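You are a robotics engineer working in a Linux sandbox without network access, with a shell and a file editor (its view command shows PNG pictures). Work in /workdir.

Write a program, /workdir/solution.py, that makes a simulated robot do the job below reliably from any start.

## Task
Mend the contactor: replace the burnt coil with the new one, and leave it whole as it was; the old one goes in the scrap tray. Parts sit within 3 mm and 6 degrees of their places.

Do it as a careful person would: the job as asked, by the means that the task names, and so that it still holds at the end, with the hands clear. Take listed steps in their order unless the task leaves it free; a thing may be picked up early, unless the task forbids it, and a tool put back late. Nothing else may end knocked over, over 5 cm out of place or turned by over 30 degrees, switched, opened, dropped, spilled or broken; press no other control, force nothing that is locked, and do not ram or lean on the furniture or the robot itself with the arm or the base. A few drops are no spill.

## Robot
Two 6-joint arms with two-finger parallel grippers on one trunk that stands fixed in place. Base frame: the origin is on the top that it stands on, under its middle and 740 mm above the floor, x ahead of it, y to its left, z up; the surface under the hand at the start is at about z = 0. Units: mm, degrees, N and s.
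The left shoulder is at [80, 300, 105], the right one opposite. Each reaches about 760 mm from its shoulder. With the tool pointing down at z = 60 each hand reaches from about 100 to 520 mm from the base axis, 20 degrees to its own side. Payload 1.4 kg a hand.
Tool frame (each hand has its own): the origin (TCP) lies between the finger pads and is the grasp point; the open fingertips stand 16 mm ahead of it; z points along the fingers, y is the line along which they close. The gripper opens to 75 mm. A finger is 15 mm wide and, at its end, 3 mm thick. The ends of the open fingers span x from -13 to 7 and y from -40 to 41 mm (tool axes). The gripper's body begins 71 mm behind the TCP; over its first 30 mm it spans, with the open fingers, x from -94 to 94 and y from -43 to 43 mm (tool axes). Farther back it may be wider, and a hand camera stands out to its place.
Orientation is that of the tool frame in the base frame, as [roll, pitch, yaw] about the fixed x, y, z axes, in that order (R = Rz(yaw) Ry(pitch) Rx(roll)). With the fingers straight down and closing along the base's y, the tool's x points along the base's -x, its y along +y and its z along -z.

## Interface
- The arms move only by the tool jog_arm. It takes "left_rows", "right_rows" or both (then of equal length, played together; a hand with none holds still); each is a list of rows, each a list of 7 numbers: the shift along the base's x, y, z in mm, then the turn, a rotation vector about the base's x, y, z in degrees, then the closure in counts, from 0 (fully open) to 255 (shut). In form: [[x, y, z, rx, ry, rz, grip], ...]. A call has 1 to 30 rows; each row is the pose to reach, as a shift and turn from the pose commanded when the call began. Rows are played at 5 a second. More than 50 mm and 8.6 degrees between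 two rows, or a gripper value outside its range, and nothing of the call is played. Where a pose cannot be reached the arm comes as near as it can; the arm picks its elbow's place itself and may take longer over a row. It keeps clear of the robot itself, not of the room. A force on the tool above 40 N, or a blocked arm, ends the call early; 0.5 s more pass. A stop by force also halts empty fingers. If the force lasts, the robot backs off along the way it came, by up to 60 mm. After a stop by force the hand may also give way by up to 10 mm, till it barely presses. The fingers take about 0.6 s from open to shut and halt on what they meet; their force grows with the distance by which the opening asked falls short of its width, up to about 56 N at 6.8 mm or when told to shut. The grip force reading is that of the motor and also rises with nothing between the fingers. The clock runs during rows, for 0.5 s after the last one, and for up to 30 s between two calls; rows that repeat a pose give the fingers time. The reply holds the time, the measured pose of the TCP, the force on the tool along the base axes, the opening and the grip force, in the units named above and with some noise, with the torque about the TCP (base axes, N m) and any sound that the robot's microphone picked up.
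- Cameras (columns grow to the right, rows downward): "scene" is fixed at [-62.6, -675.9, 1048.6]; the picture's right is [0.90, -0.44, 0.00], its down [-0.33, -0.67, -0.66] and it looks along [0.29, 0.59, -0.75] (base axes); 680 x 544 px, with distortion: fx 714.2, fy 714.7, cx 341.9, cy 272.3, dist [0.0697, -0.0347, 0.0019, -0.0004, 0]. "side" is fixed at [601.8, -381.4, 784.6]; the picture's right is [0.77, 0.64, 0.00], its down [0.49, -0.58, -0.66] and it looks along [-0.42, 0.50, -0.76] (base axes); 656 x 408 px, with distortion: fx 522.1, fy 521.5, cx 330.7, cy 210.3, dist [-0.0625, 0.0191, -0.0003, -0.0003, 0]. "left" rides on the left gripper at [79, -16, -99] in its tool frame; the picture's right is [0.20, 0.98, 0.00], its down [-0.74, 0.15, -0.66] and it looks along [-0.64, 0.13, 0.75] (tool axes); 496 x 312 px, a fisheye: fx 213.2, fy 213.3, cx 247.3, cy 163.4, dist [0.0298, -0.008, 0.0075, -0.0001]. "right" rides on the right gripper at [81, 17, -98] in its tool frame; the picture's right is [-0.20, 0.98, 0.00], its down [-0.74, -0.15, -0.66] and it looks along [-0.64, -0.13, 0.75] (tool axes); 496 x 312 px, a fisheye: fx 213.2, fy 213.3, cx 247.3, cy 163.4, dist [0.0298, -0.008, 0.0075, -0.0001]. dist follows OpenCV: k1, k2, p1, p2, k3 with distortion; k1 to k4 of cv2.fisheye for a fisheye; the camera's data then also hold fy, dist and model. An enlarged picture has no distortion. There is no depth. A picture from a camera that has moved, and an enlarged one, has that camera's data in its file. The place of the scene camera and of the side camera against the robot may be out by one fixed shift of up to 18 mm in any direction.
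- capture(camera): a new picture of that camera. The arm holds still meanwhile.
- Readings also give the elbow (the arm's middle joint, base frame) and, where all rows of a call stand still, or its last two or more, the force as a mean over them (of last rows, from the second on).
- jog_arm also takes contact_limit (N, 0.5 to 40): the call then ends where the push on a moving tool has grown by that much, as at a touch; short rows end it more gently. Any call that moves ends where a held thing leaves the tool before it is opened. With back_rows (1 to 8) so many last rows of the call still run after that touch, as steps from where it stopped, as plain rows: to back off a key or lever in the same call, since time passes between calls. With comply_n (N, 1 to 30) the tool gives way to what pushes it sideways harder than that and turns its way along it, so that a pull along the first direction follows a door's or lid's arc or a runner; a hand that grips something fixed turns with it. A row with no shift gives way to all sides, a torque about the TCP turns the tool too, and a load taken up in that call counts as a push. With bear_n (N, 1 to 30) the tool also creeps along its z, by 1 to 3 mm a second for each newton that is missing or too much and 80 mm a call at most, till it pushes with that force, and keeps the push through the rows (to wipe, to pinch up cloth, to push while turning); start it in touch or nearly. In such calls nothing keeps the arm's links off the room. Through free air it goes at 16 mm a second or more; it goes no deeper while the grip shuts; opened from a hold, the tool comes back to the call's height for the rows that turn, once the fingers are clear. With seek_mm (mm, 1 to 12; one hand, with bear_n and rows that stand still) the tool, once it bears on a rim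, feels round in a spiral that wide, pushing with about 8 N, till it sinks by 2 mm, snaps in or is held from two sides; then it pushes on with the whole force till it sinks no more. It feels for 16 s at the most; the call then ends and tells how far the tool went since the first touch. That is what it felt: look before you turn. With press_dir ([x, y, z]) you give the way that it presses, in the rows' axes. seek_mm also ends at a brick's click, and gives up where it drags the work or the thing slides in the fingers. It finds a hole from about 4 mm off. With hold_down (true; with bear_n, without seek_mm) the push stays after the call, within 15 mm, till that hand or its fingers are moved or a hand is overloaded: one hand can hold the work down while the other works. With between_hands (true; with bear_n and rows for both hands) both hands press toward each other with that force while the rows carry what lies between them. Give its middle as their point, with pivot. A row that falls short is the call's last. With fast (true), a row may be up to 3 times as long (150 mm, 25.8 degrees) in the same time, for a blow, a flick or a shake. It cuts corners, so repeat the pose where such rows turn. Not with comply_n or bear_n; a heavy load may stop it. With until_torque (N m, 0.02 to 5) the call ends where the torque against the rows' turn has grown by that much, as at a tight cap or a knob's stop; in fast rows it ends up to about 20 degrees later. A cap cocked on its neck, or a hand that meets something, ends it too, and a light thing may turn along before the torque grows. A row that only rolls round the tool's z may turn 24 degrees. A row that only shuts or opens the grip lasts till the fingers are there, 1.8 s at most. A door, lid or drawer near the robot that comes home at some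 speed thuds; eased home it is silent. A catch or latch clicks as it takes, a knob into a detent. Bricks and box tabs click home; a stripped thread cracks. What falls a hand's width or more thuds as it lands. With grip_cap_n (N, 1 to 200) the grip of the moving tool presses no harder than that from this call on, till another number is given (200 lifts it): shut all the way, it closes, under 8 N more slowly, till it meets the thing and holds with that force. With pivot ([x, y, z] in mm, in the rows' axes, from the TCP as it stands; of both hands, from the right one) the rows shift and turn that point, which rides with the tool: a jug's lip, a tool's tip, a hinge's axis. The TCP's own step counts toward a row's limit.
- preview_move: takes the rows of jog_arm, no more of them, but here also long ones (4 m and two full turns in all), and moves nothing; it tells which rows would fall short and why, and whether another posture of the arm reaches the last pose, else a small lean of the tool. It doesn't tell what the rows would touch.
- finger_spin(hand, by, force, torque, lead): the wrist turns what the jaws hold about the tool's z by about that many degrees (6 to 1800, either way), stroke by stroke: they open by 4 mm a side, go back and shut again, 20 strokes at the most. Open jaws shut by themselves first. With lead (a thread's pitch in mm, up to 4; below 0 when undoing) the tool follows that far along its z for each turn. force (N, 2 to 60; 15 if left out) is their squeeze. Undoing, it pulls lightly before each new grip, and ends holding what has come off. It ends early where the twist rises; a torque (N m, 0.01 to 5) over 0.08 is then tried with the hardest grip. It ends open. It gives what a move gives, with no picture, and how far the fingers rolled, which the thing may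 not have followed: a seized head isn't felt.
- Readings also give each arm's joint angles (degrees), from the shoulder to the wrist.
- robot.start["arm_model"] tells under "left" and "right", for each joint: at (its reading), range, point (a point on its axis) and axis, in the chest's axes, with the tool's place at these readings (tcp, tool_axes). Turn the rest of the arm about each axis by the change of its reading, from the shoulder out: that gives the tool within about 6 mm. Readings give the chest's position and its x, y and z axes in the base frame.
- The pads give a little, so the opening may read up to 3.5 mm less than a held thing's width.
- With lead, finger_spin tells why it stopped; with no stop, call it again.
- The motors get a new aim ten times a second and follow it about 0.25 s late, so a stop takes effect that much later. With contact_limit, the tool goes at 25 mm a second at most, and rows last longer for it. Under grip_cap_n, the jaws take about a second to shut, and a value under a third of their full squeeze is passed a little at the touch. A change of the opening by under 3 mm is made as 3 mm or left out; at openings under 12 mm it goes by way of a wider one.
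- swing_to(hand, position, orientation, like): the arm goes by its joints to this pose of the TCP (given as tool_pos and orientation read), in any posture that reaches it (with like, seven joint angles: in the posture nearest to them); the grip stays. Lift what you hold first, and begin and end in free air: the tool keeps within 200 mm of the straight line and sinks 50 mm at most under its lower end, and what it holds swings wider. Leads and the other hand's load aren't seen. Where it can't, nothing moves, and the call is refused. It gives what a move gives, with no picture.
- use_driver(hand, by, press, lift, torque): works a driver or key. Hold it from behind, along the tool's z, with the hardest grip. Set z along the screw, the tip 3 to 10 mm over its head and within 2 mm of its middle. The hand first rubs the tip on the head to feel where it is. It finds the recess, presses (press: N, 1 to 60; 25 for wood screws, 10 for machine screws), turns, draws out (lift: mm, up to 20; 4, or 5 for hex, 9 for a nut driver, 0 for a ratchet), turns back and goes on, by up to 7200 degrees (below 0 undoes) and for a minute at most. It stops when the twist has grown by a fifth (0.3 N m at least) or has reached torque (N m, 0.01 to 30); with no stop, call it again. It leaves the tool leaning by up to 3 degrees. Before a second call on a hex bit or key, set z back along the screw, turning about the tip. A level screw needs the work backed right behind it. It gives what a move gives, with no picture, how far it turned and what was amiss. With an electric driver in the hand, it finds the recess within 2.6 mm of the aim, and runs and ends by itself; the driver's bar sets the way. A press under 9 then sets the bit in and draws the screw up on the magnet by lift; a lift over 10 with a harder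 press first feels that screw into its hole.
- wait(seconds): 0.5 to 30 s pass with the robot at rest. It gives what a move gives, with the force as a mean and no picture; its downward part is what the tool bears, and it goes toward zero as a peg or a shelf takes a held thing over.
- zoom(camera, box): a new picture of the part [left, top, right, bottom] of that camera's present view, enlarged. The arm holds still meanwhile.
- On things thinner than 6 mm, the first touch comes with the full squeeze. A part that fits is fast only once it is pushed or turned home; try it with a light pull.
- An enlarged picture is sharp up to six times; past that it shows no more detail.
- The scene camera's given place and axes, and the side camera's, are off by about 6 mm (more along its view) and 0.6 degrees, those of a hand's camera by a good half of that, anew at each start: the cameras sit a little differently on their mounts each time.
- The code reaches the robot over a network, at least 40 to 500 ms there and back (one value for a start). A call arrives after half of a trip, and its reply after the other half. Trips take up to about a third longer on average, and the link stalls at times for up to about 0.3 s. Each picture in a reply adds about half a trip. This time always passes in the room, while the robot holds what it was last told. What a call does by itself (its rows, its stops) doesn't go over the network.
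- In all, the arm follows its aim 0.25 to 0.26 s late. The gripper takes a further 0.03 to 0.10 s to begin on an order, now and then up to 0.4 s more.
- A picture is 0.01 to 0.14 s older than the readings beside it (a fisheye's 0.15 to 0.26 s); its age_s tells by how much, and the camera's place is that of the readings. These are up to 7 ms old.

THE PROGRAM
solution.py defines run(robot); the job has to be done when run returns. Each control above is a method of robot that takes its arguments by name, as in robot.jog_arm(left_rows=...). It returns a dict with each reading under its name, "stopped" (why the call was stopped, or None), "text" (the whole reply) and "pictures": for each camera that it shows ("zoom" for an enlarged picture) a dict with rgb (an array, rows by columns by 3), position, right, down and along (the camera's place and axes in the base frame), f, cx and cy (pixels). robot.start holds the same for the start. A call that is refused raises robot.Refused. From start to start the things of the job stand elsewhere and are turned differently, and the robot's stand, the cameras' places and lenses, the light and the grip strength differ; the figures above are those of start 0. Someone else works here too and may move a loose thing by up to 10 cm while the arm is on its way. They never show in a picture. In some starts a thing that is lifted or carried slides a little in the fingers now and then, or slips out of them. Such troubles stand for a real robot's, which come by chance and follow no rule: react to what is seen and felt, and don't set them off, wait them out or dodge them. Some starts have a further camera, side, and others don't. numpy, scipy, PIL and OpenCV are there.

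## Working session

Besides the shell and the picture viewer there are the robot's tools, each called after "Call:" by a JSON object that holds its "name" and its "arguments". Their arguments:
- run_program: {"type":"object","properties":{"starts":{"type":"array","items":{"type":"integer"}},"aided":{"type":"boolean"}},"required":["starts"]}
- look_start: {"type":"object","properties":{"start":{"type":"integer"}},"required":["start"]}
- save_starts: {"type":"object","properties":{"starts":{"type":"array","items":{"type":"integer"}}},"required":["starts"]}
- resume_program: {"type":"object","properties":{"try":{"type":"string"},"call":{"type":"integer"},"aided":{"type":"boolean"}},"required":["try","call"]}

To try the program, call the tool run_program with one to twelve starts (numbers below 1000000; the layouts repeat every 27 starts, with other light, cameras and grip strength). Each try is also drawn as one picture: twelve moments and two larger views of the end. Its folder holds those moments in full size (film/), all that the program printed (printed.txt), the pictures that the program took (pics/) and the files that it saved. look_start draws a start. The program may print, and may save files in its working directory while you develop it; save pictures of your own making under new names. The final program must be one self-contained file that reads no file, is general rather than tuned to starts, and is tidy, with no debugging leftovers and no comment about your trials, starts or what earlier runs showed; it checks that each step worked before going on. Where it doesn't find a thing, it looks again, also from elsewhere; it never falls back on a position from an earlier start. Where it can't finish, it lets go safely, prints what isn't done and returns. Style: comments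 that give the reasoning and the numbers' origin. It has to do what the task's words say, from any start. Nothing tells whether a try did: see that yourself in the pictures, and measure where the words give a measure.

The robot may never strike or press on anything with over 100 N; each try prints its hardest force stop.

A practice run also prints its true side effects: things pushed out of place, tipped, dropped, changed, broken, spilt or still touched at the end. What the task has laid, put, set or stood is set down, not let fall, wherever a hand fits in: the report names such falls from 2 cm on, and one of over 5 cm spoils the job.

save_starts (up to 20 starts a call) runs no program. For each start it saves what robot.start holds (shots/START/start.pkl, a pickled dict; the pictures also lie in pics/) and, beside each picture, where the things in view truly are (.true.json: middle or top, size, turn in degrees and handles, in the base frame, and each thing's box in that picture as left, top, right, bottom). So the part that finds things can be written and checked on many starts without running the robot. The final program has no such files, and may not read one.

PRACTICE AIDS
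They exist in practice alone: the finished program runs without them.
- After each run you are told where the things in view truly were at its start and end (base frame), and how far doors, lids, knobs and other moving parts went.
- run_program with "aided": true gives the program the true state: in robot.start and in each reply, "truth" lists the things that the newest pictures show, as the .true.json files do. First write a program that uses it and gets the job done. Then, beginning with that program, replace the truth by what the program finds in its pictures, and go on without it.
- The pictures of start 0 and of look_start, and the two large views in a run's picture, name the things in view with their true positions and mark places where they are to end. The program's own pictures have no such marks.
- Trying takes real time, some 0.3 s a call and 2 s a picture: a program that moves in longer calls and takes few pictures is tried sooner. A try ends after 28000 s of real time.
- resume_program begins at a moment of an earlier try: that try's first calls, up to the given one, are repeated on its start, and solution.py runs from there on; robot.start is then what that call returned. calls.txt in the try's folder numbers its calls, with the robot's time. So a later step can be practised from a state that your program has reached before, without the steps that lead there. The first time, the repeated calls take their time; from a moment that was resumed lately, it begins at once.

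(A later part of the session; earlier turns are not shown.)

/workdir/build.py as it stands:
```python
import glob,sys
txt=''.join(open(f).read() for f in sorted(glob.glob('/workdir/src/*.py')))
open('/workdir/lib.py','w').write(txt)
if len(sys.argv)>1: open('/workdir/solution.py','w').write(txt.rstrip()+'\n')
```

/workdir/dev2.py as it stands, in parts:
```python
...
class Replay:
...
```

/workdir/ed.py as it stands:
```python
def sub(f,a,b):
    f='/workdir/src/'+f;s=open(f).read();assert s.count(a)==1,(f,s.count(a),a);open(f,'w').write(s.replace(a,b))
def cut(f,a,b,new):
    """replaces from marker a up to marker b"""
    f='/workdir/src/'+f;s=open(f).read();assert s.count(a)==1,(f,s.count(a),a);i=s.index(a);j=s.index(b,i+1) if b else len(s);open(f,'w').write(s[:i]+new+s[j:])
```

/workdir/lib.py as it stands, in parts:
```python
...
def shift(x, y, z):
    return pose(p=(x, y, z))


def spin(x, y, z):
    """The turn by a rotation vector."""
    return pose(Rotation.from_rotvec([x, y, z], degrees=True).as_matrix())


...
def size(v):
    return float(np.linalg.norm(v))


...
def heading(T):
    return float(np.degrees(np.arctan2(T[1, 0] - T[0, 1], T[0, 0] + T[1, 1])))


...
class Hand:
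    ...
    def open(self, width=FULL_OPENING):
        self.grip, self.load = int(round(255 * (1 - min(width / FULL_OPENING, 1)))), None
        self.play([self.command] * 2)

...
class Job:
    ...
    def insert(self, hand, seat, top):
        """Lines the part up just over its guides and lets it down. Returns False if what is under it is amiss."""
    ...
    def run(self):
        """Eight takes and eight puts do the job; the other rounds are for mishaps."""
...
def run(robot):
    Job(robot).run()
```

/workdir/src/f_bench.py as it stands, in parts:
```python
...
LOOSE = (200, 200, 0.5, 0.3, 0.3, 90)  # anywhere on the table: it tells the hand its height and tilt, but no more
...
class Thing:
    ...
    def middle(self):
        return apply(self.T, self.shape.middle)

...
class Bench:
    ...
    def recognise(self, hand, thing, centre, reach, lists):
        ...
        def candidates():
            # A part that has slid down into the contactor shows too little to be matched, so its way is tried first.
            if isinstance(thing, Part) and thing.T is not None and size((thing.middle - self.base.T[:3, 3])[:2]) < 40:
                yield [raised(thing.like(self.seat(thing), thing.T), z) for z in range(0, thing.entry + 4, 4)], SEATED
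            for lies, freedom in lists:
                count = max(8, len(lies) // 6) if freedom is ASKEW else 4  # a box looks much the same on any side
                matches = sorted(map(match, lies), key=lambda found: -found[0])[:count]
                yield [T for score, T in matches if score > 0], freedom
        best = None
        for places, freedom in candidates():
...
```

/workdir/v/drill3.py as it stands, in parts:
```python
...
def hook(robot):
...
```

```bash
cd /workdir && sed -n '640,665p;763,850p' runs/074_start2010/log.txt | cut -c1-150; cat pc.py | head -20; python3 pc.py runs/074_start2010 331-375
```

```text
[331] > take spring seat t=700.6
[331]   taking right spring q=[ 76.  21. 101.  44.  89.   7.] grasp=[ -5.  -3.  22.   4. -15.  30.] w=30 (30, 25, 50)
[331]   route right n=38 top=99
[334]     fit SPRING q=0.00 n=576 f=597 d=[ 0.  0.  0. -0. -0.  0.]
[334]     fit SPRING q=0.00 n=553 f=597 d=[-0.  0. -0. -0. -0. -0.]
[334]     fit SPRING q=0.00 n=568 f=597 d=[ 0. -0. -0.  0.  0. -0.]
[334]     fit SPRING q=0.00 n=571 f=597 d=[-0.  0.  0. -0.  0.  0.]
[334]     fit SPRING q=0.00 n=569 f=597 d=[ 0.  0. -0.  0. -0.  0.]
[334]     fit SPRING q=0.00 n=559 f=597 d=[ 0.  0.  0. -0.  0. -0.]
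[334]     fit SPRING q=0.00 n=545 f=597 d=[-0.  0.  0. -0.  0.  0.]
[334]     fit SPRING q=0.00 n=572 f=597 d=[ 0. -0. -0. -0. -0. -0.]
[334]     fit SPRING q=0.00 n=589 f=597 d=[ 0.  0. -0.  0. -0.  0.]
[334]     fit SPRING q=0.00 n=592 f=597 d=[ 0.  0.  0.  0. -0.  0.]
[334]     fit SPRING q=0.00 n=590 f=597 d=[ 0.  0.  0. -0. -0.  0.]
[334]     fit SPRING q=0.00 n=583 f=597 d=[ 0. -0.  0. -0.  0. -0.]
[334] > find spring t=708.2
[334] > pick_out right spring   t=708.2
[335]     fit SPRING q=0.77 n=400 f=339 d=[-6.3  2.6  0.7 -0.   0.1 -9.4]
[335]     fit SPRING q=0.75 n=407 f=339 d=[ 1.3 -6.7  0.1  0.1  0.2 10.9]
[335]     fit SPRING q=0.76 n=408 f=339 d=[-0.5 -6.9  0.1 -0.1  0.1 12.2]
[335]     fit SPRING q=0.72 n=395 f=339 d=[-0.1 -4.4 -0.3  0.3  0.3  6.4]
[336]     fit SPRING q=0.78 n=413 f=399 d=[-0.   0.1  0.1 -0.2  0.1 -6.5]
[336]     fit SPRING q=0.80 n=404 f=399 d=[  0.1  -0.    0.1  -0.2  -0.  -14.3]
[336]     fit SPRING q=0.75 n=404 f=399 d=[  0.2  -0.1   0.1  -0.3  -0.1 -21.1]
[336]     fit SPRING q=0.72 n=381 f=399 d=[ 0.1 -0.3  0.5 -1.2 -0.6 -8.6]
[336]     fit SPRING q=0.70 n=375 f=399 d=[-0.1  0.1  1.6 -1.5 -0.3 -6. ]
[338] > take spring seat t=708.2
[338]   taking right spring q=[ 74.  21. 105.  56.  73.  82.] grasp=[  0.   2.  24.  12.  12. -89.] w=30 (95, 95, 38)
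[338]   route right n=52 top=119
[341]     fit SPRING q=0.86 n=249 f=884 d=[-1.8  1.6 -1.1  1.3 -0.1  0.2]
[341]     fit SPRING q=0.84 n=251 f=884 d=[-0.8  2.3 -1.3  1.1 -0.6  0.1]
[341]     fit SPRING q=0.85 n=258 f=884 d=[ 0.3  2.4 -1.6  0.6 -0.8  1.2]
[341]     fit SPRING q=0.84 n=264 f=884 d=[ 1.5  1.9 -1.5  0.2 -0.9  0.4]
[341]     fit SPRING q=0.86 n=264 f=884 d=[ 2.3  0.9 -1.5 -0.2 -0.8  0.2]
[341]     fit SPRING q=0.88 n=271 f=884 d=[ 2.4 -0.4 -1.2 -0.8 -0.6  1.5]
[341]     fit SPRING q=0.87 n=264 f=884 d=[ 1.7 -1.8  0.4  0.4  0.2  0.6]
[341]     fit SPRING q=0.89 n=261 f=884 d=[ 0.8 -2.3 -1.1 -1.1  0.5  0.4]
[341]     fit SPRING q=0.86 n=270 f=884 d=[-0.4 -2.4 -1.  -0.7  1.   1.5]
[341]     fit SPRING q=0.86 n=270 f=884 d=[-1.6 -1.8 -0.8 -0.   1.2  1.1]
[341]     fit SPRING q=0.85 n=265 f=884 d=[-2.3 -0.8 -0.7  0.6  1.   0.3]
[341]     fit SPRING q=0.84 n=254 f=884 d=[-2.4  0.5 -0.8  0.9  0.6 -0.2]
[341]     gap 1.19 0.35
[342]   straight r to [ 41.2  52.9 118.8] short [ 0.6 -0.1  1.2  0.1  0.1 -0.2] F [-0.7  1.3  0.1] w 38.4
[343] !! TROUBLE in straight: out of reach
[343] > recover  t=735.4
[345]   rise to 117.6 got 112.6 slack 13.3
[345]   in seat new coil True [ 0.4 -0.6  0.  -0.4  0.3 -0.2]
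[345] > take spring seat t=740.8
[345] None
[345] > way_round spring seat t=740.8
[345] > find scrap tray t=740.8
[345] > pick_out right scrap tray   t=740.8
[346]     fit TRAY q=0.87 n=372 f=525 d=[ 2.9  0.9 -1.   0.1  0.1 -1.9]
[346]     fit TRAY q=0.87 n=372 f=525 d=[-3.  -0.9 -0.9 -0.1 -0.1 -1.9]
[346]     fit TRAY q=0.87 n=372 f=525 d=[ 3.  -0.6 -0.9 -0.1 -0.1 13.1]
[346]     fit TRAY q=0.87 n=372 f=525 d=[-3.   0.6 -0.9  0.1  0.1 13.1]
[347]     fit TRAY q=0.83 n=373 f=771 d=[ 1.7  1.4 -1.  -0.2 -0.2 -0.3]
[347]     fit TRAY q=0.83 n=373 f=771 d=[-0.3 -0.3  0.2 -0.1  0.  -0.1]
[347] > find carrier t=740.8
[347] > pick_out right carrier   t=740.8
[348]     fit CARRIER q=0.82 n=467 f=527 d=[-2.3 -1.4  0.6 -0.1  0.2 -0.7]
[348]     fit CARRIER q=0.82 n=467 f=527 d=[ 2.3  1.4  0.6  0.1 -0.2 -0.7]
[348]     fit CARRIER q=0.83 n=467 f=527 d=[ -1.5   0.7   0.6  -0.1   0.2 -15.7]
[348]     fit CARRIER q=0.84 n=467 f=527 d=[  1.5  -0.7   0.6   0.1  -0.2 -15.7]
[349]     fit CARRIER q=0.83 n=445 f=1005 d=[ 0.5  0.3  0.1  0.1 -0.2  0.2]
[349]     fit CARRIER q=0.83 n=445 f=1005 d=[ 0.  0.  0.  0. -0.  0.]
[349] > find cover t=740.8
[349] > pick_out right cover   t=740.8
[350]     fit COVER q=0.14 n=945 f=560 d=[ 23.1 -38.9   2.2  -0.3   0.1   3. ]
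[350]     fit COVER q=0.19 n=940 f=560 d=[-2.7 24.   3.9  0.1 -0.5  6.7]
[350]     fit COVER q=0.32 n=994 f=560 d=[ 10.9 -11.5   4.9   1.2   0.6  38.4]
[350]     fit COVER q=0.28 n=988 f=560 d=[-10.4  16.6   3.6   0.3  -0.1  33.6]
[350]     fit COVER q=0.19 n=919 f=560 d=[ 5.9 14.6  6.8  6.1 -5.4 -6.8]
[350]     fit COVER q=0.14 n=824 f=560 d=[ 5.1 26.1 10.4 18.5  0.4 -4. ]
[350]     fit COVER q=0.21 n=926 f=560 d=[ 16.8  21.2  -6.9   0.   -6.3 -17. ]
[350]     fit COVER q=0.37 n=569 f=560 d=[ -8.   41.1 -23.2 -10.5  -1.3   9.9]
[350]     fit COVER q=0.04 n=995 f=560 d=[  7.4   7.4   3.8   3.6  -0.8 -19. ]
[350]     fit COVER q=0.25 n=1012 f=560 d=[-10.5  36.   14.9   6.9  -2.3  14.3]
[350]     fit COVER q=0.32 n=658 f=560 d=[ 2.  47.9 16.1 13.4 -3.  18.6]
[350]     fit COVER q=0.32 n=592 f=560 d=[ -3.9  17.9   3.8  -7.4 -12.   21. ]
[350]     fit COVER q=0.28 n=844 f=560 d=[-10.3 -35.   15.5  -3.6  19.4  13.3]
[350]     fit COVER q=0.26 n=844 f=560 d=[-13.6  22.8  27.1   9.2  -4.6  14.6]
[350]     fit COVER q=0.37 n=866 f=560 d=[-18.6  -2.7 -12.1  21.8   5.6 -25.6]
[350]     fit COVER q=0.10 n=936 f=560 d=[ 16.2  26.  -22.5  -1.1  -0.5 -16.5]
[350]     fit COVER q=0.31 n=808 f=560 d=[ -1.2  18.1   0.  -19.    2.3 -25.5]
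[350]     fit COVER q=0.18 n=1053 f=560 d=[-23.  -34.1 -15.6 -14.4   1.  -10.4]
[350]     fit COVER q=0.26 n=863 f=560 d=[-7.7 18.5 18.1 -6.6 -5.1 15.4]
[350]     fit COVER q=0.24 n=934 f=560 d=[ -5.2 -20.1  18.4  -9.5   5.7   3.5]
[350]     fit COVER q=0.47 n=807 f=560 d=[ 17.6 -44.9  12.5 -14.8  -2.8  14. ]
[350]     fit COVER q=0.13 n=946 f=560 d=[ 21.6 -18.1 -29.2  -3.8   1.   -4.5]
[350]     fit COVER q=0.14 n=950 f=560 d=[-22.2 -43.   28.1 -12.6 -12.6   1.2]
[350]     fit COVER q=0.19 n=964 f=560 d=[23.3 32.3 14.2  2.5 -0.1  9.1]
[350]     fit COVER q=0.20 n=967 f=560 d=[-31.5  14.6 -13.1  -7.3  13.9  -1.7]
[350]     fit COVER q=0.32 n=853 f=560 d=[-19.1  17.5  29.8  14.3  -7.9  24.9]
[350]     fit COVER q=0.17 n=956 f=560 d=[-36.8  -1.3 -19.2  -6.8  11.1   1.1]
[350]     fit COVER q=0.30 n=1025 f=560 d=[ -6.   58.   18.6  18.5  18.8 -16. ]
[350]     fit COVER q=0.15 n=918 f=560 d=[ 14.9  41.5 -11.8   7.6   3.    4.8]
[350]     fit COVER q=0.30 n=841 f=560 d=[ -9.3  -6.2 -11.9 -11.8  -5.    7.7]
[350]     fit COVER q=0.16 n=976 f=560 d=[ 34.4  -5.4 -30.7   2.6  -6.   -4.7]
[350]     fit COVER q=0.36 n=963 f=560 d=[-19.2 -61.2  16.1 -25.   -4.3 -25.8]
[350]     fit COVER q=0.17 n=995 f=560 d=[  0.1  10.5 -13.7   2.1   4.4 -12.6]
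[351]     fit COVER q=0.57 n=639 f=1072 d=[ 4.1 -0.1  2.9  0.2 -4.1  0. ]
[351]     fit COVER q=0.47 n=432 f=1072 d=[ 2.2  0.2  0.  -0.3 -4.2  0.5]
[351]   route right n=73 top=166
[354]     fit BASE q=0.88 n=1340 f=575 d=[ 0.5 -3.5 -2.  -0.4  0.2 -0.2]
[354] > pick_out right cover    t=779.3
[355]     fit COVER q=0.31 n=965 f=203 d=[ 1.1  4.5 -1.7  0.1 -0.2 -9.8]
[355]     fit COVER q=0.29 n=965 f=203 d=[ -1.6  -4.6  -1.4  -0.    0.2 -10.2]
[355]     fit COVER q=0.18 n=962 f=203 d=[-6.5 -1.  -0.1 -0.  -0.1  5.6]
[355]     fit COVER q=0.30 n=965 f=203 d=[-7.8 -0.3 -1.7 -0.1  0.2  4.6]
[355]     fit COVER q=0.26 n=788 f=203 d=[-14.9  -6.8  15.9   1.9  28.7   0.2]
[355]     fit COVER q=0.24 n=916 f=203 d=[ 22.6  -8.8   6.   -5.8 -21.8  11.6]
[355]     fit COVER q=0.08 n=700 f=203 d=[ -2.6   2.1  13.3  -2.9   7.1 -21.6]
[355]     fit COVER q=0.15 n=956 f=203 d=[ -0.2  10.4  -2.2 -11.6 -11.1 -23.2]
"""python3 pc.py rundir call call ... : montage by the log's call numbers"""
import sys,glob,os,cv2,pickle,numpy as np
from dv import mont
d=sys.argv[1];_,C=pickle.load(open(d+'/calls.pkl','rb'))
F=[f for f in sorted(glob.glob(d+'/pics/*.png'),key=lambda f:int(os.path.basename(f).split('_')[0])) if '/000_' not in f]
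M={i+1:F.pop(0) for i,c in enumerate(C) for p in c[2]['pictures']};ims=[]
want=[n for a in sys.argv[2:] for n in (range(int(a.split('-')[0]),int(a.split('-')[-1])+1))]
for n in want:
    if n in M:
        im=cv2.imread(M[n]);s=280/max(im.shape[:2]);im=cv2.resize(im,None,fx=s,fy=s,interpolation=cv2.INTER_AREA)
        o=np.zeros((280,280,3),np.uint8);o[:im.shape[0],:im.shape[1]]=im;cv2.putText(o,f'{n}',(4,16),0,.55,(0,0,255),2);ims.append(o)
mont(ims[:20],'v/a.png',min(5,len(ims)))
```

View /workdir/v/a.png

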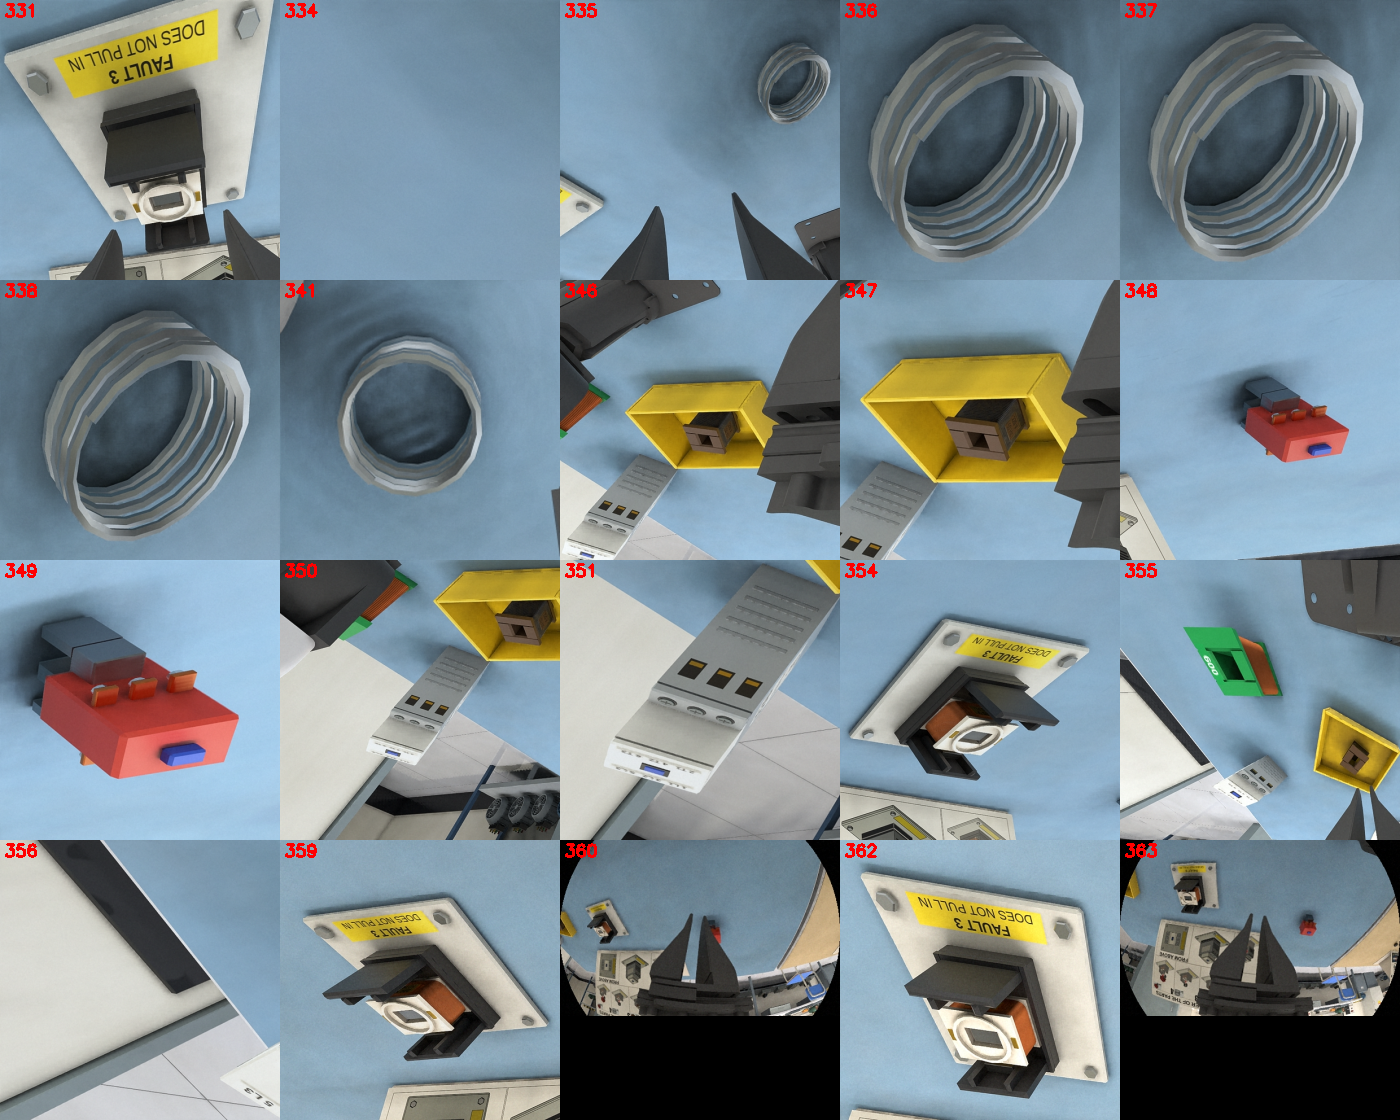

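```bash
cd /workdir && sed -n 285,322p src/h_job.py; sed -n 1,14p src/f_bench.py; sed -n 127,149p src/e_hand.py; grep -n "COVER q=0.[6-9]" runs/074_start2010/log.txt | cut -c1-120 | sed -n 8,40p; grep -n "straight r" runs/074_start2010/log.txt | sed -n '1,200p' | awk -F'[][]' '$2>205 && $2<228' | cut -c1-100; cat t129.py
```

```text
    def is_in(self, part, place):
        """Whether the part, as last seen, is in this place."""
        bench = self.bench
        if not part.known or place == "tray" and bench.tray.T is None:
            return False
        if place == "seat":
            gap = between(part.like(bench.seat(part), part.T), part.T)
            return size(gap[:2]) < 2.6 and abs(gap[2]) < 1.6 and size(gap[3:]) < 4.5  # 3 mm and 6 degrees are asked
        if place == "tray":
            x, y, _ = apply(inv(bench.tray.T), part.middle)
            return abs(x) < 58 and abs(y) < 43 and part.heights.min() < TRAY_FLOOR + 5  # its walls are at 66 and 51
        clear = bench.base.distance(apply(part.T, part.skin)).min() > 0 and not self.is_in(part, "tray")
        return clear and part.heights.min() < 7

    def way_round(self, part, place):
        """Where no grip brings the part towards its place: one that moves it, or what crowds it or its place, aside.

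        First the chart is drawn anew, as a thing that has been pushed unnoticed is on it a second time.
        """
        bench = self.bench
        if len(self.rearranged) > 10:
            raise Trouble(f"no way is found for the {part.name}")
        others = [other for other in bench.parts if other is not part and self.is_in(other, "table")]
        for thing in [bench.tray, *others]:
            thing.known = False
            self.find(thing)
            thing.known = True  # if it is too far out to show well, the close look before its next use will tell
        bench.sights.clear()
        self.look_round((0, 1))
        bench.shift_leaflet(part)
        crowded = part, {"seat": bench.base, "tray": bench.tray}.get(place, part)
        gaps = {other: min(thing.distance(apply(other.T, other.skin)).min() for thing in crowded) for other in others}
        near = [other for other in sorted(others, key=gaps.get) if gaps[other] < 65]  # nearer than they would be put
        # None is moved a second time before a shove has been tried.
        aside = [which for which in [part, *near] if self.rearranged.count(which) <= self.rearranged.count("shove")]
        grip = self.planner.taking(dict.fromkeys([(part, place), *product(aside, ["table"])]))
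        self.rearranged.append(grip[0] if grip else "shove")
        return grip
# ----------------------------------------------------------------------------------------------
# The bench: what stands where, and how things are found on it.
# ----------------------------------------------------------------------------------------------

CELL = 4  # mm; the chart of the table covers what the hands can reach and the leaflet behind it
CELLS = np.stack(np.meshgrid(np.arange(70, 760, CELL), np.arange(-620, 620, CELL), [0.0], indexing="ij"), -1)[:, :, 0]
FIXED = (0.05, 0.05, 0.05, 0.02, 0.02, 0.02)  # freedom of the bolted base, in mm and degrees
SEATED = (1.5, 1.5, 1.5, 2, 2, 3)
STANDING = (4, 4, 0.7, 0.7, 0.7, 5)
LOOSE = (200, 200, 0.5, 0.3, 0.3, 90)  # anywhere on the table: it tells the hand its height and tilt, but no more
ASKEW = (200, 200, 50, 90, 90, 90)
PAD = np.array([-4.0, 0, 6])  # the middle of the pads' outer part, in the tool's frame


    def measure(self, view, shape, T, freedom, others, seen=None):
        """Fits a shape that should stand at T, give or take its freedom (six spreads, in the room's axes).

        The search begins where it should appear, or where it was `seen` before the camera a moment ago.
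        """
        about = inv(T) @ shift(*apply(T, shape.middle))
        guess = inv(self.camera) @ T
        cameras = [self.tool_at(self.q, self.error + step) @ self.mount for step in 0.01 * np.eye(18)]
        J = np.array([untwist(inv(camera @ guess @ about) @ T @ about) for camera in cameras]).T / 0.01
        spread, searched = (J @ self.doubt @ J.T + np.diag(np.square(free))
                            for free in (freedom, np.minimum(freedom, SEARCH)))
        scene = self.in_front() + [(other, inv(self.camera) @ place) for other, place in others]
        far = np.sqrt(np.trace(searched[:3, :3])) > 4
        fit = Fit(view, shape, guess if seen is None else seen, np.linalg.cholesky(searched), scene, about, 1 + far)
        gain = self.doubt @ J.T @ np.linalg.inv(spread)
        fit.error = self.error + gain @ untwist(inv(guess @ about) @ fit.T @ about)
        fit.doubt = self.doubt - gain @ (spread - np.linalg.inv(np.linalg.inv(spread) + fit.information)) @ gain.T
        fit.place = self.tool_at(self.q, fit.error) @ self.mount @ fit.T
        return fit

    def believe(self, fit):
        self.error, self.doubt = fit.error, (fit.doubt + fit.doubt.T) / 2

395:[181]     fit COVER q=0.91 n=619 f=758 d=[ -1.7   2.1  -0.4   0.3  -0.1 -14.3]
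396:[181]     fit COVER q=0.91 n=619 f=758 d=[  1.7  -2.1  -0.4  -0.3   0.1 -14.3]
397:[182]     fit COVER q=0.90 n=548 f=1657 d=[-0.  -0.6 -0.3  0.1 -0.   0.1]
398:[182]     fit COVER q=0.90 n=548 f=1657 d=[ 0.  0.  0.  0. -0. -0.]
410:[198]     fit COVER q=0.99 n=590 f=600 d=[-0.1 -2.2  0.4 -0.3  0.   0.1]
415:[202]     fit COVER q=0.91 n=620 f=500 d=[-0.4  0.1  0.1 -0.1  0.  -0. ]
418:[205]     fit COVER q=0.91 n=620 f=497 d=[-0.2 -0.5 -0.2  0.   0.  -0.1]
424:[209]     fit COVER q=0.91 n=620 f=496 d=[-0.6  0.5  0.1 -0.1  0.  -0.1]
429:[212]     fit COVER q=0.93 n=620 f=497 d=[ 0.1 -0.  -0.   0.  -0.  -0. ]
431:[214]     fit COVER q=0.92 n=620 f=497 d=[-0.   0.   0.  -0.   0.   0.1]
436:[227]     fit COVER q=0.99 n=590 f=607 d=[ 0.7 -0.1 -1.4  0.2 -1.7  0.2]
929:[394]     fit COVER q=0.61 n=920 f=385 d=[-16.8  -3.9 -11.   -0.7   4.4  26.3]
1012:[404]     fit COVER q=0.60 n=262 f=631 d=[ 0.8  9.7 -7.6 12.8 -9.6  0.4]
1049:[412]     fit COVER q=0.60 n=453 f=683 d=[ 12.4  12.6  -4.5  13.6  -2.6 -26.1]
1051:[412]     fit COVER q=0.74 n=421 f=683 d=[ 9.2 -9.3  0.4 -7.7 -6.5 13.5]
1054:[412]     fit COVER q=0.85 n=382 f=683 d=[  3.5 -19.6   7.4 -21.2 -13.   -6.9]
1055:[412]     fit COVER q=0.67 n=194 f=683 d=[ -5.8 -11.7   3.7   5.3  -3.9   6.1]
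1057:[412]     fit COVER q=0.69 n=430 f=683 d=[-5.3 11.9  6.4 10.5 11.5 -6.8]
1059:[412]     fit COVER q=0.66 n=237 f=683 d=[ -9.6 -20.8 -10.    3.9   8.3  -8.9]
1060:[412]     fit COVER q=0.71 n=236 f=683 d=[ 1.4 33.6 -5.6 11.6 -6.5 -1.7]
1202:[499]     fit COVER q=0.70 n=306 f=686 d=[-2.  -9.5 -3.1 -0.   0.2  3.1]
1203:[499]     fit COVER q=0.68 n=301 f=686 d=[ 2.   9.4 -2.9 -0.  -0.2  3. ]
1425:[537]     fit COVER q=0.71 n=173 f=632 d=[-12.3  -0.8  -3.1  -5.3   0.8  -0.7]
1427:[537]     fit COVER q=0.64 n=196 f=632 d=[  0.1 -16.5  24.4 -30.1 -17.7  11.5]
1442:[540]     fit COVER q=0.72 n=236 f=483 d=[ -1.4   4.2  21.5  21.1   8.3 -13.3]
1443:[540]     fit COVER q=0.64 n=302 f=483 d=[-1.5  0.3 -1.4  5.3  4.3  7. ]
1448:[540]     fit COVER q=0.68 n=401 f=483 d=[ -9.9 -16.   -1.4   1.8   9.5 -27. ]
1480:[542]     fit COVER q=0.93 n=744 f=608 d=[  2.7 -12.4 -21.2   0.4  -6.2  27.9]
1482:[542]     fit COVER q=0.63 n=227 f=608 d=[ 1.7 12.8  4.6  6.4  3.1 -2.1]
1485:[542]     fit COVER q=0.74 n=289 f=608 d=[ -7.1 -10.9   5.1 -16.8   5.1   0.9]
1507:[545]     fit COVER q=0.74 n=339 f=692 d=[-17.6  32.9  13.5  34.5  11.   -9. ]
1512:[545]     fit COVER q=0.69 n=282 f=692 d=[ -8.1  -3.6 -17.   -6.7  -7.8   4.4]
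1538:[547]     fit COVER q=0.60 n=239 f=776 d=[ -2.7 -10.9   8.4  -8.3  16.1   4.6]
421:[207]   straight r to [ 303.  -190.2   66.8] short [ 0.8  0.4  2.2  0.1 -0.5  0.1] F [-0.4  0.6 
422:[208]   straight r to [ 303.  -190.2   74.8] short [ 0.8  0.3  2.9  0.1 -0.5  0.1] F [ 1.   0.5 
433:[216]   straight r to [ 283.9 -544.4   67.5] short [-0.   0.7 -0.9  0.1  0.1  0.1] F [ 0.6  0.1 
from dev2 import *
sys.path.insert(0,'v');import drill;drill.SEED=7;drill.WHICH=['cover','cover','spring','spring','new coil','new coil','burnt coil']
d='runs/068_start2010';rb=Replay(d,182);drill.hook(rb);job=Job(rb);KEEP[0]=True
try: job.run()
except End: pass
F=[f for f in FITS if f['name']=='OLD_COIL' and f['call']>=170]
best={f['call']:f for f in sorted(F,key=lambda f:f['q'])};print(sorted(best))
pickle.dump([best[k] for k in sorted(best)],open('v/of.pkl','wb'))
mont([cv2.resize(show(best[k],2),(420,420)) for k in sorted(best)][:6],'v/a.png',3)
```

```bash
cd /workdir && sed -n 15,56p src/f_bench.py && python3 - <<'E'
from ed import *
sub('src/f_bench.py','''                yield [T for score, T in matches if score > 0], freedom
''','''                places = [T for score, T in matches if score > 0]
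                # A floor of its own colour behind it draws the matches away, so its last place is tried as well.
                if freedom is LOOSE and thing.T is not None and size((thing.middle - centre)[:2]) < reach:
                    places.append(shift(*thing.T[:2, 3], 0) @ spin(0, 0, heading(thing.T)))
                yield places, freedom
''')
E
python3 build.py; awk 'length>120' src/*.py; cat > t131.py <<'E'
from dev2 import *
sys.path.insert(0,'v');import drill;drill.SEED=7;drill.WHICH=['cover','cover','spring','spring','new coil','new coil','burnt coil']
d='runs/074_start2010';rb=Replay(d,362,open('v/rep.txt','w'));drill.hook(rb);job=Job(rb)
try: job.run()
except End: pass
print(N)
E
time python3 t131.py; grep -n "> find\|> pick_out" v/rep.txt | tail -8; tail -14 v/rep.txt | cut -c1-120
```

```text
class Thing:
    """Something on the table. Unless it is known, its pose T is only a guess; in a hand it has none."""

    def __init__(self, name, shape, T=None, bulk=None):
        self.name, self.shape, self.T, self.known = name, shape, T, T is not None
        self.bulk = bulk or [solid for solid in shape.solids if np.ptp(solid.points, axis=0).min() > 1]
        self.rests = [shift(-shape.middle[0], -shape.middle[1], 0)]  # how it may lie, its middle over the origin
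        self.radius = size(shape.high - shape.low) / 2
        self.needed = SURE  # the quality from which a search takes a fit for this thing

    def put_at(self, T, known=True):
        self.T, self.known = T, known

    def distance(self, points):
        """No more than each point's distance from the thing, and negative inside it."""
        local = self.T[:3, :3].T @ points.reshape(-1, 3).T - (self.T[:3, 3] @ self.T[:3, :3])[:, None]
        gap = np.maximum(self.shape.low[:, None] - local, local - self.shape.high[:, None]).max(0)
        near = gap < 70
        if near.any():
            close = local[:, near].T
            gap[near] = np.min([solid.distance(close) for solid in self.bulk], axis=0)
        return gap.reshape(points.shape[:-1])

    @property
    def middle(self):
        return apply(self.T, self.shape.middle)

    @property
    def heights(self):
        return apply(self.T, self.shape.hull)[:, 2]

    def grounded(self, turn):
        """The pose with this orientation that touches the table, its middle over the origin."""
        T = pose(turn[:3, :3]) @ shift(*-self.shape.middle)
        return raised(T, -apply(T, self.shape.hull)[:, 2].min())


# A way to hold a part: the line that the fingers close along, as a turn about its z (and a roll towards that),
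# the part's width there, and the pads' height on it.
Hold = namedtuple("Hold", "turn width height cost roll", defaults=[0, 0])


DRILL drop burnt coil [ 359. -241.  119.]
[362]
654:[334] > pick_out right spring   t=0
785:[345] > find scrap tray t=0
786:[345] > pick_out right scrap tray   t=0
793:[347] > find carrier t=0
794:[347] > pick_out right carrier   t=0
801:[349] > find cover t=0
802:[349] > pick_out right cover   t=0
840:[354] > pick_out right cover    t=0
[355]     fit COVER q=0.46 n=846 f=203 d=[ 9.8 -2.5 -6.3 -0.3 -2.9 25.9]
[355]     fit COVER q=0.17 n=844 f=203 d=[  2.5 -15.5  -4.6 -18.1  -4.7   8. ]
[355]     fit COVER q=0.18 n=867 f=203 d=[ -4.7   4.5 -11.8  14.7   6.7   3.1]
[355]     fit COVER q=0.19 n=815 f=203 d=[-10.4  -2.4   2.8 -16.2  11.   -8.9]
[355]     fit COVER q=0.22 n=970 f=203 d=[ 28.9   4.2 -11.3   3.1  -6.8  19.1]
[355]     fit COVER q=0.21 n=973 f=203 d=[ 28.5 -16.  -12.1  -4.7  -2.1   4.2]
[355]     fit COVER q=0.31 n=571 f=203 d=[ 31.8   8.9  14.4  11.8 -15.8  18.9]
[356]     fit COVER q=0.56 n=155 f=831 d=[ 4.7 -0.7  2.   1.2 -3.2  2.7]
[356]     fit COVER q=0.05 n=353 f=831 d=[-9.3  8.5  2.6  4.9  5.5 16.4]
[356]   route right n=50 top=162
[357]   route left n=50 top=174
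[359]     fit BASE q=0.89 n=1396 f=619 d=[-0.9  1.1 -0.2  0.1  0.  -0.1]
[360]   route left n=33 top=189
[362]     fit BASE q=0.96 n=1466 f=657 d=[ 0.3 -0.5  0.1 -0.1 -0.   0.2]Traceback (most recent call last):
  File "<stdin>", line 2, in <module>
  File "/workdir/ed.py", line 2, in sub
    f='/workdir/src/'+f;s=open(f).read();assert s.count(a)==1,(f,s.count(a),a);open(f,'w').write(s.replace(a,b))
                          ~~~~^^^
FileNotFoundError: [Errno 2] No such file or directory: '/workdir/src/src/f_bench.py'

real	2m44.511s
user	4m27.102s
sys	0m1.053s
```

```bash
cd /workdir && python3 - <<'E'
from ed import *
sub('f_bench.py','''                yield [T for score, T in matches if score > 0], freedom
''','''                places = [T for score, T in matches if score > 0]
                # A floor of its own colour behind it draws the matches away, so its last place is tried as well.
                if freedom is LOOSE and thing.T is not None and size((thing.middle - centre)[:2]) < reach:
                    places.append(shift(*thing.middle[:2], 0) @ spin(0, 0, heading(thing.T)) @ thing.rests[0])
                yield places, freedom
''')
E
python3 build.py; awk 'length>120' src/*.py; sed -n 57,108p src/f_bench.py; python3 t131.py; grep -n "> find\|> pick_out" v/rep.txt | tail -4; tail -12 v/rep.txt | cut -c1-120
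```

```text
class Part(Thing):
    """A loose part.

    seat is the height of its foot in the contactor, and entry how far above that it meets its guides.
    It is best gripped with the hand pitched forward by pitch. It is as good as before when turned by symmetry.
    """

    def __init__(self, name, shape, seat, entry, holds, pitch, force=60, symmetry=180):
        hull = Solid(shape.hull, MAT, outlined=False)
        super().__init__(name, shape, bulk=[hull])
        self.seat, self.entry, self.force, self.symmetry = seat, entry, force, symmetry
        self.round = not shape.solids
        ways = []
        for hold, back, tilt in product(holds, (0, 180), range(-180, 180, 5)):
            grasp = raised(spin(hold.roll, 0, 0) @ aimed((0, 0, 0), tilt, hold.turn + back) @ shift(*-PAD), hold.height)
            fingers = apply(grasp, finger_points(hold.width + 1))
            if all(solid.distance(fingers).min() > -0.5 for solid in shape.solids):
                ways.append((grasp, hold.width, hold.cost + abs(tilt - pitch) / 10))
        self.grasps, self.widths, self.awkward = map(np.array, zip(*ways))
        steps = [np.linspace(a, b, int((b - a) / 10) + 2) for a, b in zip(shape.low, shape.high)]
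        grid = np.stack(np.meshgrid(*steps), -1).reshape(-1, 3)
        self.skin = np.vstack([shape.hull, grid[(hull.distance(grid) < 1) & (hull.distance(grid) > -6)]])
        # It can lie on each face of its hull that its middle stands well over. The spring's two ends are alike.
        for normal in hull.planes[np.argsort(-np.abs(hull.planes[:, :3]).max(1)), :3]:
            turn = Rotation.align_vectors([(0, 0, -1), (1, 0.3, 0)], [normal, (1, 0.3, 0.1)], weights=[1e6, 1])[0]
            lie = self.grounded(turn.as_matrix())
            new = all(rest[2, :3] @ lie[2, :3] < 0.9 for rest in self.rests) and not (self.round and lean(lie) > 176)
            if new and self.footing(lie) > 0.8:
                self.rests.append(lie)

    def footing(self, lie):
        """How far the part's middle is inside the edge of what it lies on."""
        corners = apply(lie, self.shape.hull)
        return -ConvexHull(corners[corners[:, 2] < 0.2, :2]).equations[:, 2].max()

    def like(self, T, other):
        """The pose T, turned about the part's axis to the other's heading as far as that leaves the part the same."""
        turn = heading(inv(T) @ other)
        return T @ spin(0, 0, turn if self.round else self.symmetry * round(turn / self.symmetry))

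    def turn_over(self):
        """Takes it to lie end for end, in the same place."""
        middle = self.shape.middle
        self.T = self.T @ shift(*middle) @ spin(180, 0, 0) @ shift(*-middle)

    def toppling(self, lie):
        """Slants from which it drops onto this lie when let go: 0.65 of the way to where it would fall over."""
        corners = apply(lie, self.shape.hull)
        foot, height = corners[corners[:, 2] < 0.1], apply(lie, self.shape.middle)[2]
        ways = [v / size(v) for v in np.vstack([lie[:3, :3].T, -lie[:3, :3].T]) * (1, 1, 0) if size(v) > 0.8]
        return [self.grounded(spin(*0.65 * np.degrees(np.arctan2((foot @ v).max(), height)) * np.cross(UP, v)) @ lie)
                for v in ways]
DRILL drop burnt coil [ 359. -241.  119.]
[353]
803:[347] > find carrier t=0
804:[347] > pick_out right carrier   t=0
812:[349] > find cover t=0
813:[349] > pick_out right cover   t=0
[351]     fit COVER q=0.17 n=970 f=560 d=[-18.6  13.2 -12.4 -14.3   8.1   5. ]
[351]     fit COVER q=0.29 n=955 f=560 d=[-19.4  17.5  25.8   9.7  -4.6  24.3]
[351]     fit COVER q=0.16 n=957 f=560 d=[-34.1   1.6 -18.4  -7.6  10.6   0.8]
[351]     fit COVER q=0.34 n=997 f=560 d=[  8.1  57.5  16.   25.1  11.2 -16.1]
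[351]     fit COVER q=0.18 n=986 f=560 d=[23.3 29.4 -7.6  5.5  1.4  2.4]
[351]     fit COVER q=0.24 n=918 f=560 d=[-15.7 -14.  -10.2  -4.3  -9.5 -16.5]
[351]     fit COVER q=0.17 n=973 f=560 d=[ 32.8  -7.  -30.5   3.5  -5.2  -5.5]
[351]     fit COVER q=0.45 n=892 f=560 d=[-12.4 -65.7  18.3 -27.8 -11.1 -22. ]
[351]     fit COVER q=0.26 n=996 f=560 d=[  1.1  17.8 -10.4   2.6   9.4 -23. ]
[351]   route right n=94 top=161
[353] !! TROUBLE in way_round: something is in the hand's way
[353] > recover  t=0
```

```bash
cd /workdir && sed -n 812,824p v/rep.txt | cut -c1-120; grep -n "^FAIR\|^GOOD\|SURE\b.*=\|^SEARCH" src/*.py | head; sed -n '/^class Fit/,/^def /p' src/c_vision.py
```

```text
[349] > find cover t=0
[349] > pick_out right cover   t=0
[350]     fit COVER q=0.14 n=945 f=560 d=[ 23.1 -38.9   2.2  -0.3   0.1   3. ]
[350]     fit COVER q=0.19 n=940 f=560 d=[-2.7 24.   3.9  0.1 -0.5  6.7]
[350]     fit COVER q=0.32 n=994 f=560 d=[ 10.9 -11.5   4.9   1.2   0.6  38.4]
[350]     fit COVER q=0.28 n=988 f=560 d=[-10.4  16.6   3.6   0.3  -0.1  33.6]
[350]     fit COVER q=0.75 n=982 f=560 d=[-3.  -0.5  1.5 -0.7  0.2 -2.5]
[351]     fit COVER q=0.73 n=945 f=1072 d=[ 2.4 -0.2 -0.9 -0.3  0.8  0.1]
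[351]     fit COVER q=0.73 n=921 f=1072 d=[-4.6  0.1  0.5  0.   0.6 -0. ]
[351]     fit COVER q=0.20 n=916 f=560 d=[14.9 20.1  6.9  5.  -4.3  2.1]
[351]     fit COVER q=0.14 n=824 f=560 d=[ 5.5 26.2 10.1 18.7  0.4 -3.9]
[351]     fit COVER q=0.18 n=925 f=560 d=[ 17.9  19.3  -8.2  -2.4  -6.  -17. ]
[351]     fit COVER q=0.40 n=792 f=560 d=[ -0.1  43.9 -18.4  -9.3  -7.9  11. ]
src/c_vision.py:6:GOOD, FAIR, SURE, CERTAIN = 0.45, 0.55, 0.7, 0.82
src/e_hand.py:12:SEARCH = (6, 6, 5, 7, 7, 8)  # mm and degrees: how near a sliding match comes, however free the thing is
class Fit:
    """The pose T of a shape in a camera's frame, from a guess and the spread of its error.

    The spread is six standard deviations (or a 6 x 6 root of the covariance) for the shift and turn
    of the frame `about`, which is given in the shape's own frame. quality is the share of the edges
    that were found where the result puts them, and closeness their mean match.
    """

    def __init__(self, view, shape, guess, spread, others=(), about=np.eye(4), wide=1):
        root = np.diag(spread) if np.ndim(spread) == 1 else np.asarray(spread)
        frame0 = frame = guess @ about
        self.T, self.closeness, self.information = guess, 0.0, np.zeros((6, 6))
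        for reach in [None] * wide + [8, 4]:
            edges = Edges(view, shape, frame @ inv(about), others)
            if len(edges) < 12:
                self.quality, self.count = 0.0, 0
                return
            plain = edges.jacobian(frame)
            self.J, self.prior = plain @ root, np.linalg.solve(root, untwist(inv(frame0) @ frame))
            # Neighbouring points share their errors, so they count as 120 independent ones at most.
            self.share = min(1, 120 / len(edges))
            if reach is None:
                u = self.search(edges)
            else:
                self.offsets, self.weights = edges.candidates(reach, 3)
                u, _, weight, found = self.refine(np.zeros(6), reach / 3, 0.9)
                # A few points fit something by chance, so ten more count as not found. Edges with a sure sign
                # tell most, so the share among all edges counts only as much as ten of those.
                hit, self.count, self.closeness = found > 0.15, len(edges), found.mean()
                self.quality = (hit[edges.sure].sum() + 10 * hit.sum() / (self.count + 10)) / (edges.sure.sum() + 10)
                self.information = plain.T @ (plain * weight[:, None])
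            frame = frame @ twist(root @ u)
            self.T = frame @ inv(about)

    @property
    def merit(self):
        """To choose between fits: one that hides most of the shape behind something has little to get wrong."""
        return self.quality * self.count / (self.count + 100)

    def beats(self, likelier):
        """Whether this fit is so clearly the better one that it replaces that of a likelier pose."""
        return likelier is None or self.merit > likelier.merit + 0.06

    def refine(self, u, first, last):
        """Least squares with soft matches, whose width in pixels shrinks from first to last."""
        for width in np.geomspace(first, last, 8):
            match = self.weights * np.exp(-0.5 * ((self.offsets - (self.J @ u)[:, None]) / width) ** 2)
            total = match.sum(1)
            weight = total / (total + 0.1) * self.share / width ** 2
            aim = (match * self.offsets).sum(1) / (total + 1e-9)
            u = np.linalg.solve(self.J.T @ (self.J * weight[:, None]) + np.eye(6),
                                self.J.T @ (weight * aim) - self.prior)
        found = match.max(1)
        return u, found.sum() * self.share - 0.5 * ((u + self.prior) ** 2).sum(), weight, found

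    def search(self, edges):
        """Scores many poses within the spread and refines the best, so that a near edge cannot trap the fit."""
        reach = int(np.clip(2.5 * np.linalg.norm(self.J, axis=1).max(), 6, 60))
        self.offsets, self.weights = edges.candidates(reach, 8)
        random = np.random.default_rng(0)
        samples = 1.2 * random.normal(size=(3000, 6))
        samples[0] = 0
        width, some = max(1.5, reach / 10), random.permutation(len(edges))[:300]
        grid = np.arange(-reach - 1, reach + 2)
        nearness = np.exp(-0.5 * ((grid - self.offsets[some, :, None]) / width) ** 2)
        table = (self.weights[some, :, None] * nearness).max(1)
        table[:, [0, -1]] = 0
        at = np.clip(np.rint(samples @ self.J[some].T).astype(int) + reach + 1, 0, len(grid) - 1)
        best = np.argsort(-table[np.arange(len(some)), at].sum(1))[:20]
        return max((self.refine(samples[k], width, 1.2) for k in best), key=lambda r: r[1])[0]
```

```bash
cd /workdir && python3 build.py x && cp solution.py v/final75.py && diff v/final69.py solution.py; sed -n 1,40p solution.py; grep -n "open(\|truth\|print(" solution.py | grep -v "hand.open\|def open\|self.open"; grep -n -i "trial\|start [0-9]\|earlier run\|debug\|TODO" solution.py
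```

```text
1332c1332,1336
<                 yield [T for score, T in matches if score > 0], freedom
---
>                 places = [T for score, T in matches if score > 0]
>                 # A floor of its own colour behind it draws the matches away, so its last place is tried as well.
>                 if freedom is LOOSE and thing.T is not None and size((thing.middle - centre)[:2]) < reach:
>                     places.append(shift(*thing.middle[:2], 0) @ spin(0, 0, heading(thing.T)) @ thing.rests[0])
>                 yield places, freedom
"""Mends the contactor: takes off cover, carrier and spring, puts the burnt coil into the scrap tray and the
new one in its place, and builds the rest up again in the leaflet's order till the cover snaps on.

The parts go into their guides with about a millimetre of play, while the arms' readings are off by ten times
that. So everything is measured with the hand cameras, by fitting the known shapes' edges to enlarged pictures,
and each part is steered to its place with the work and the part in the same picture.

There is no fixed sequence of moves. Each round looks at where the parts were last seen and takes or puts the
one that is due, so a part that has slipped or been moved is searched for and then treated like any other.
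"""

import re
from collections import namedtuple
from functools import lru_cache
from itertools import chain, product

import cv2
import numpy as np
from numpy.linalg import inv
from scipy.sparse.csgraph import dijkstra
from scipy.spatial import ConvexHull
from scipy.spatial.transform import Rotation


# ----------------------------------------------------------------------------------------------
# Poses are 4 x 4 matrices, in mm; angles are in degrees.
# ----------------------------------------------------------------------------------------------

UP = np.array([0.0, 0, 1])


def pose(R=np.eye(3), p=(0, 0, 0)):
    T = np.eye(4)
    T[:3, :3], T[:3, 3] = R, p
    return T


def shift(x, y, z):
    return pose(p=(x, y, z))

2296:                    print("The contactor is mended, and the burnt coil is in the scrap tray.")
2307:                print(f"Could not clear the hands away: {error}")
2309:        print(f"Giving up ({trouble or 'too many mishaps'}). Not done: {left or 'clearing the hands away'}.")
```

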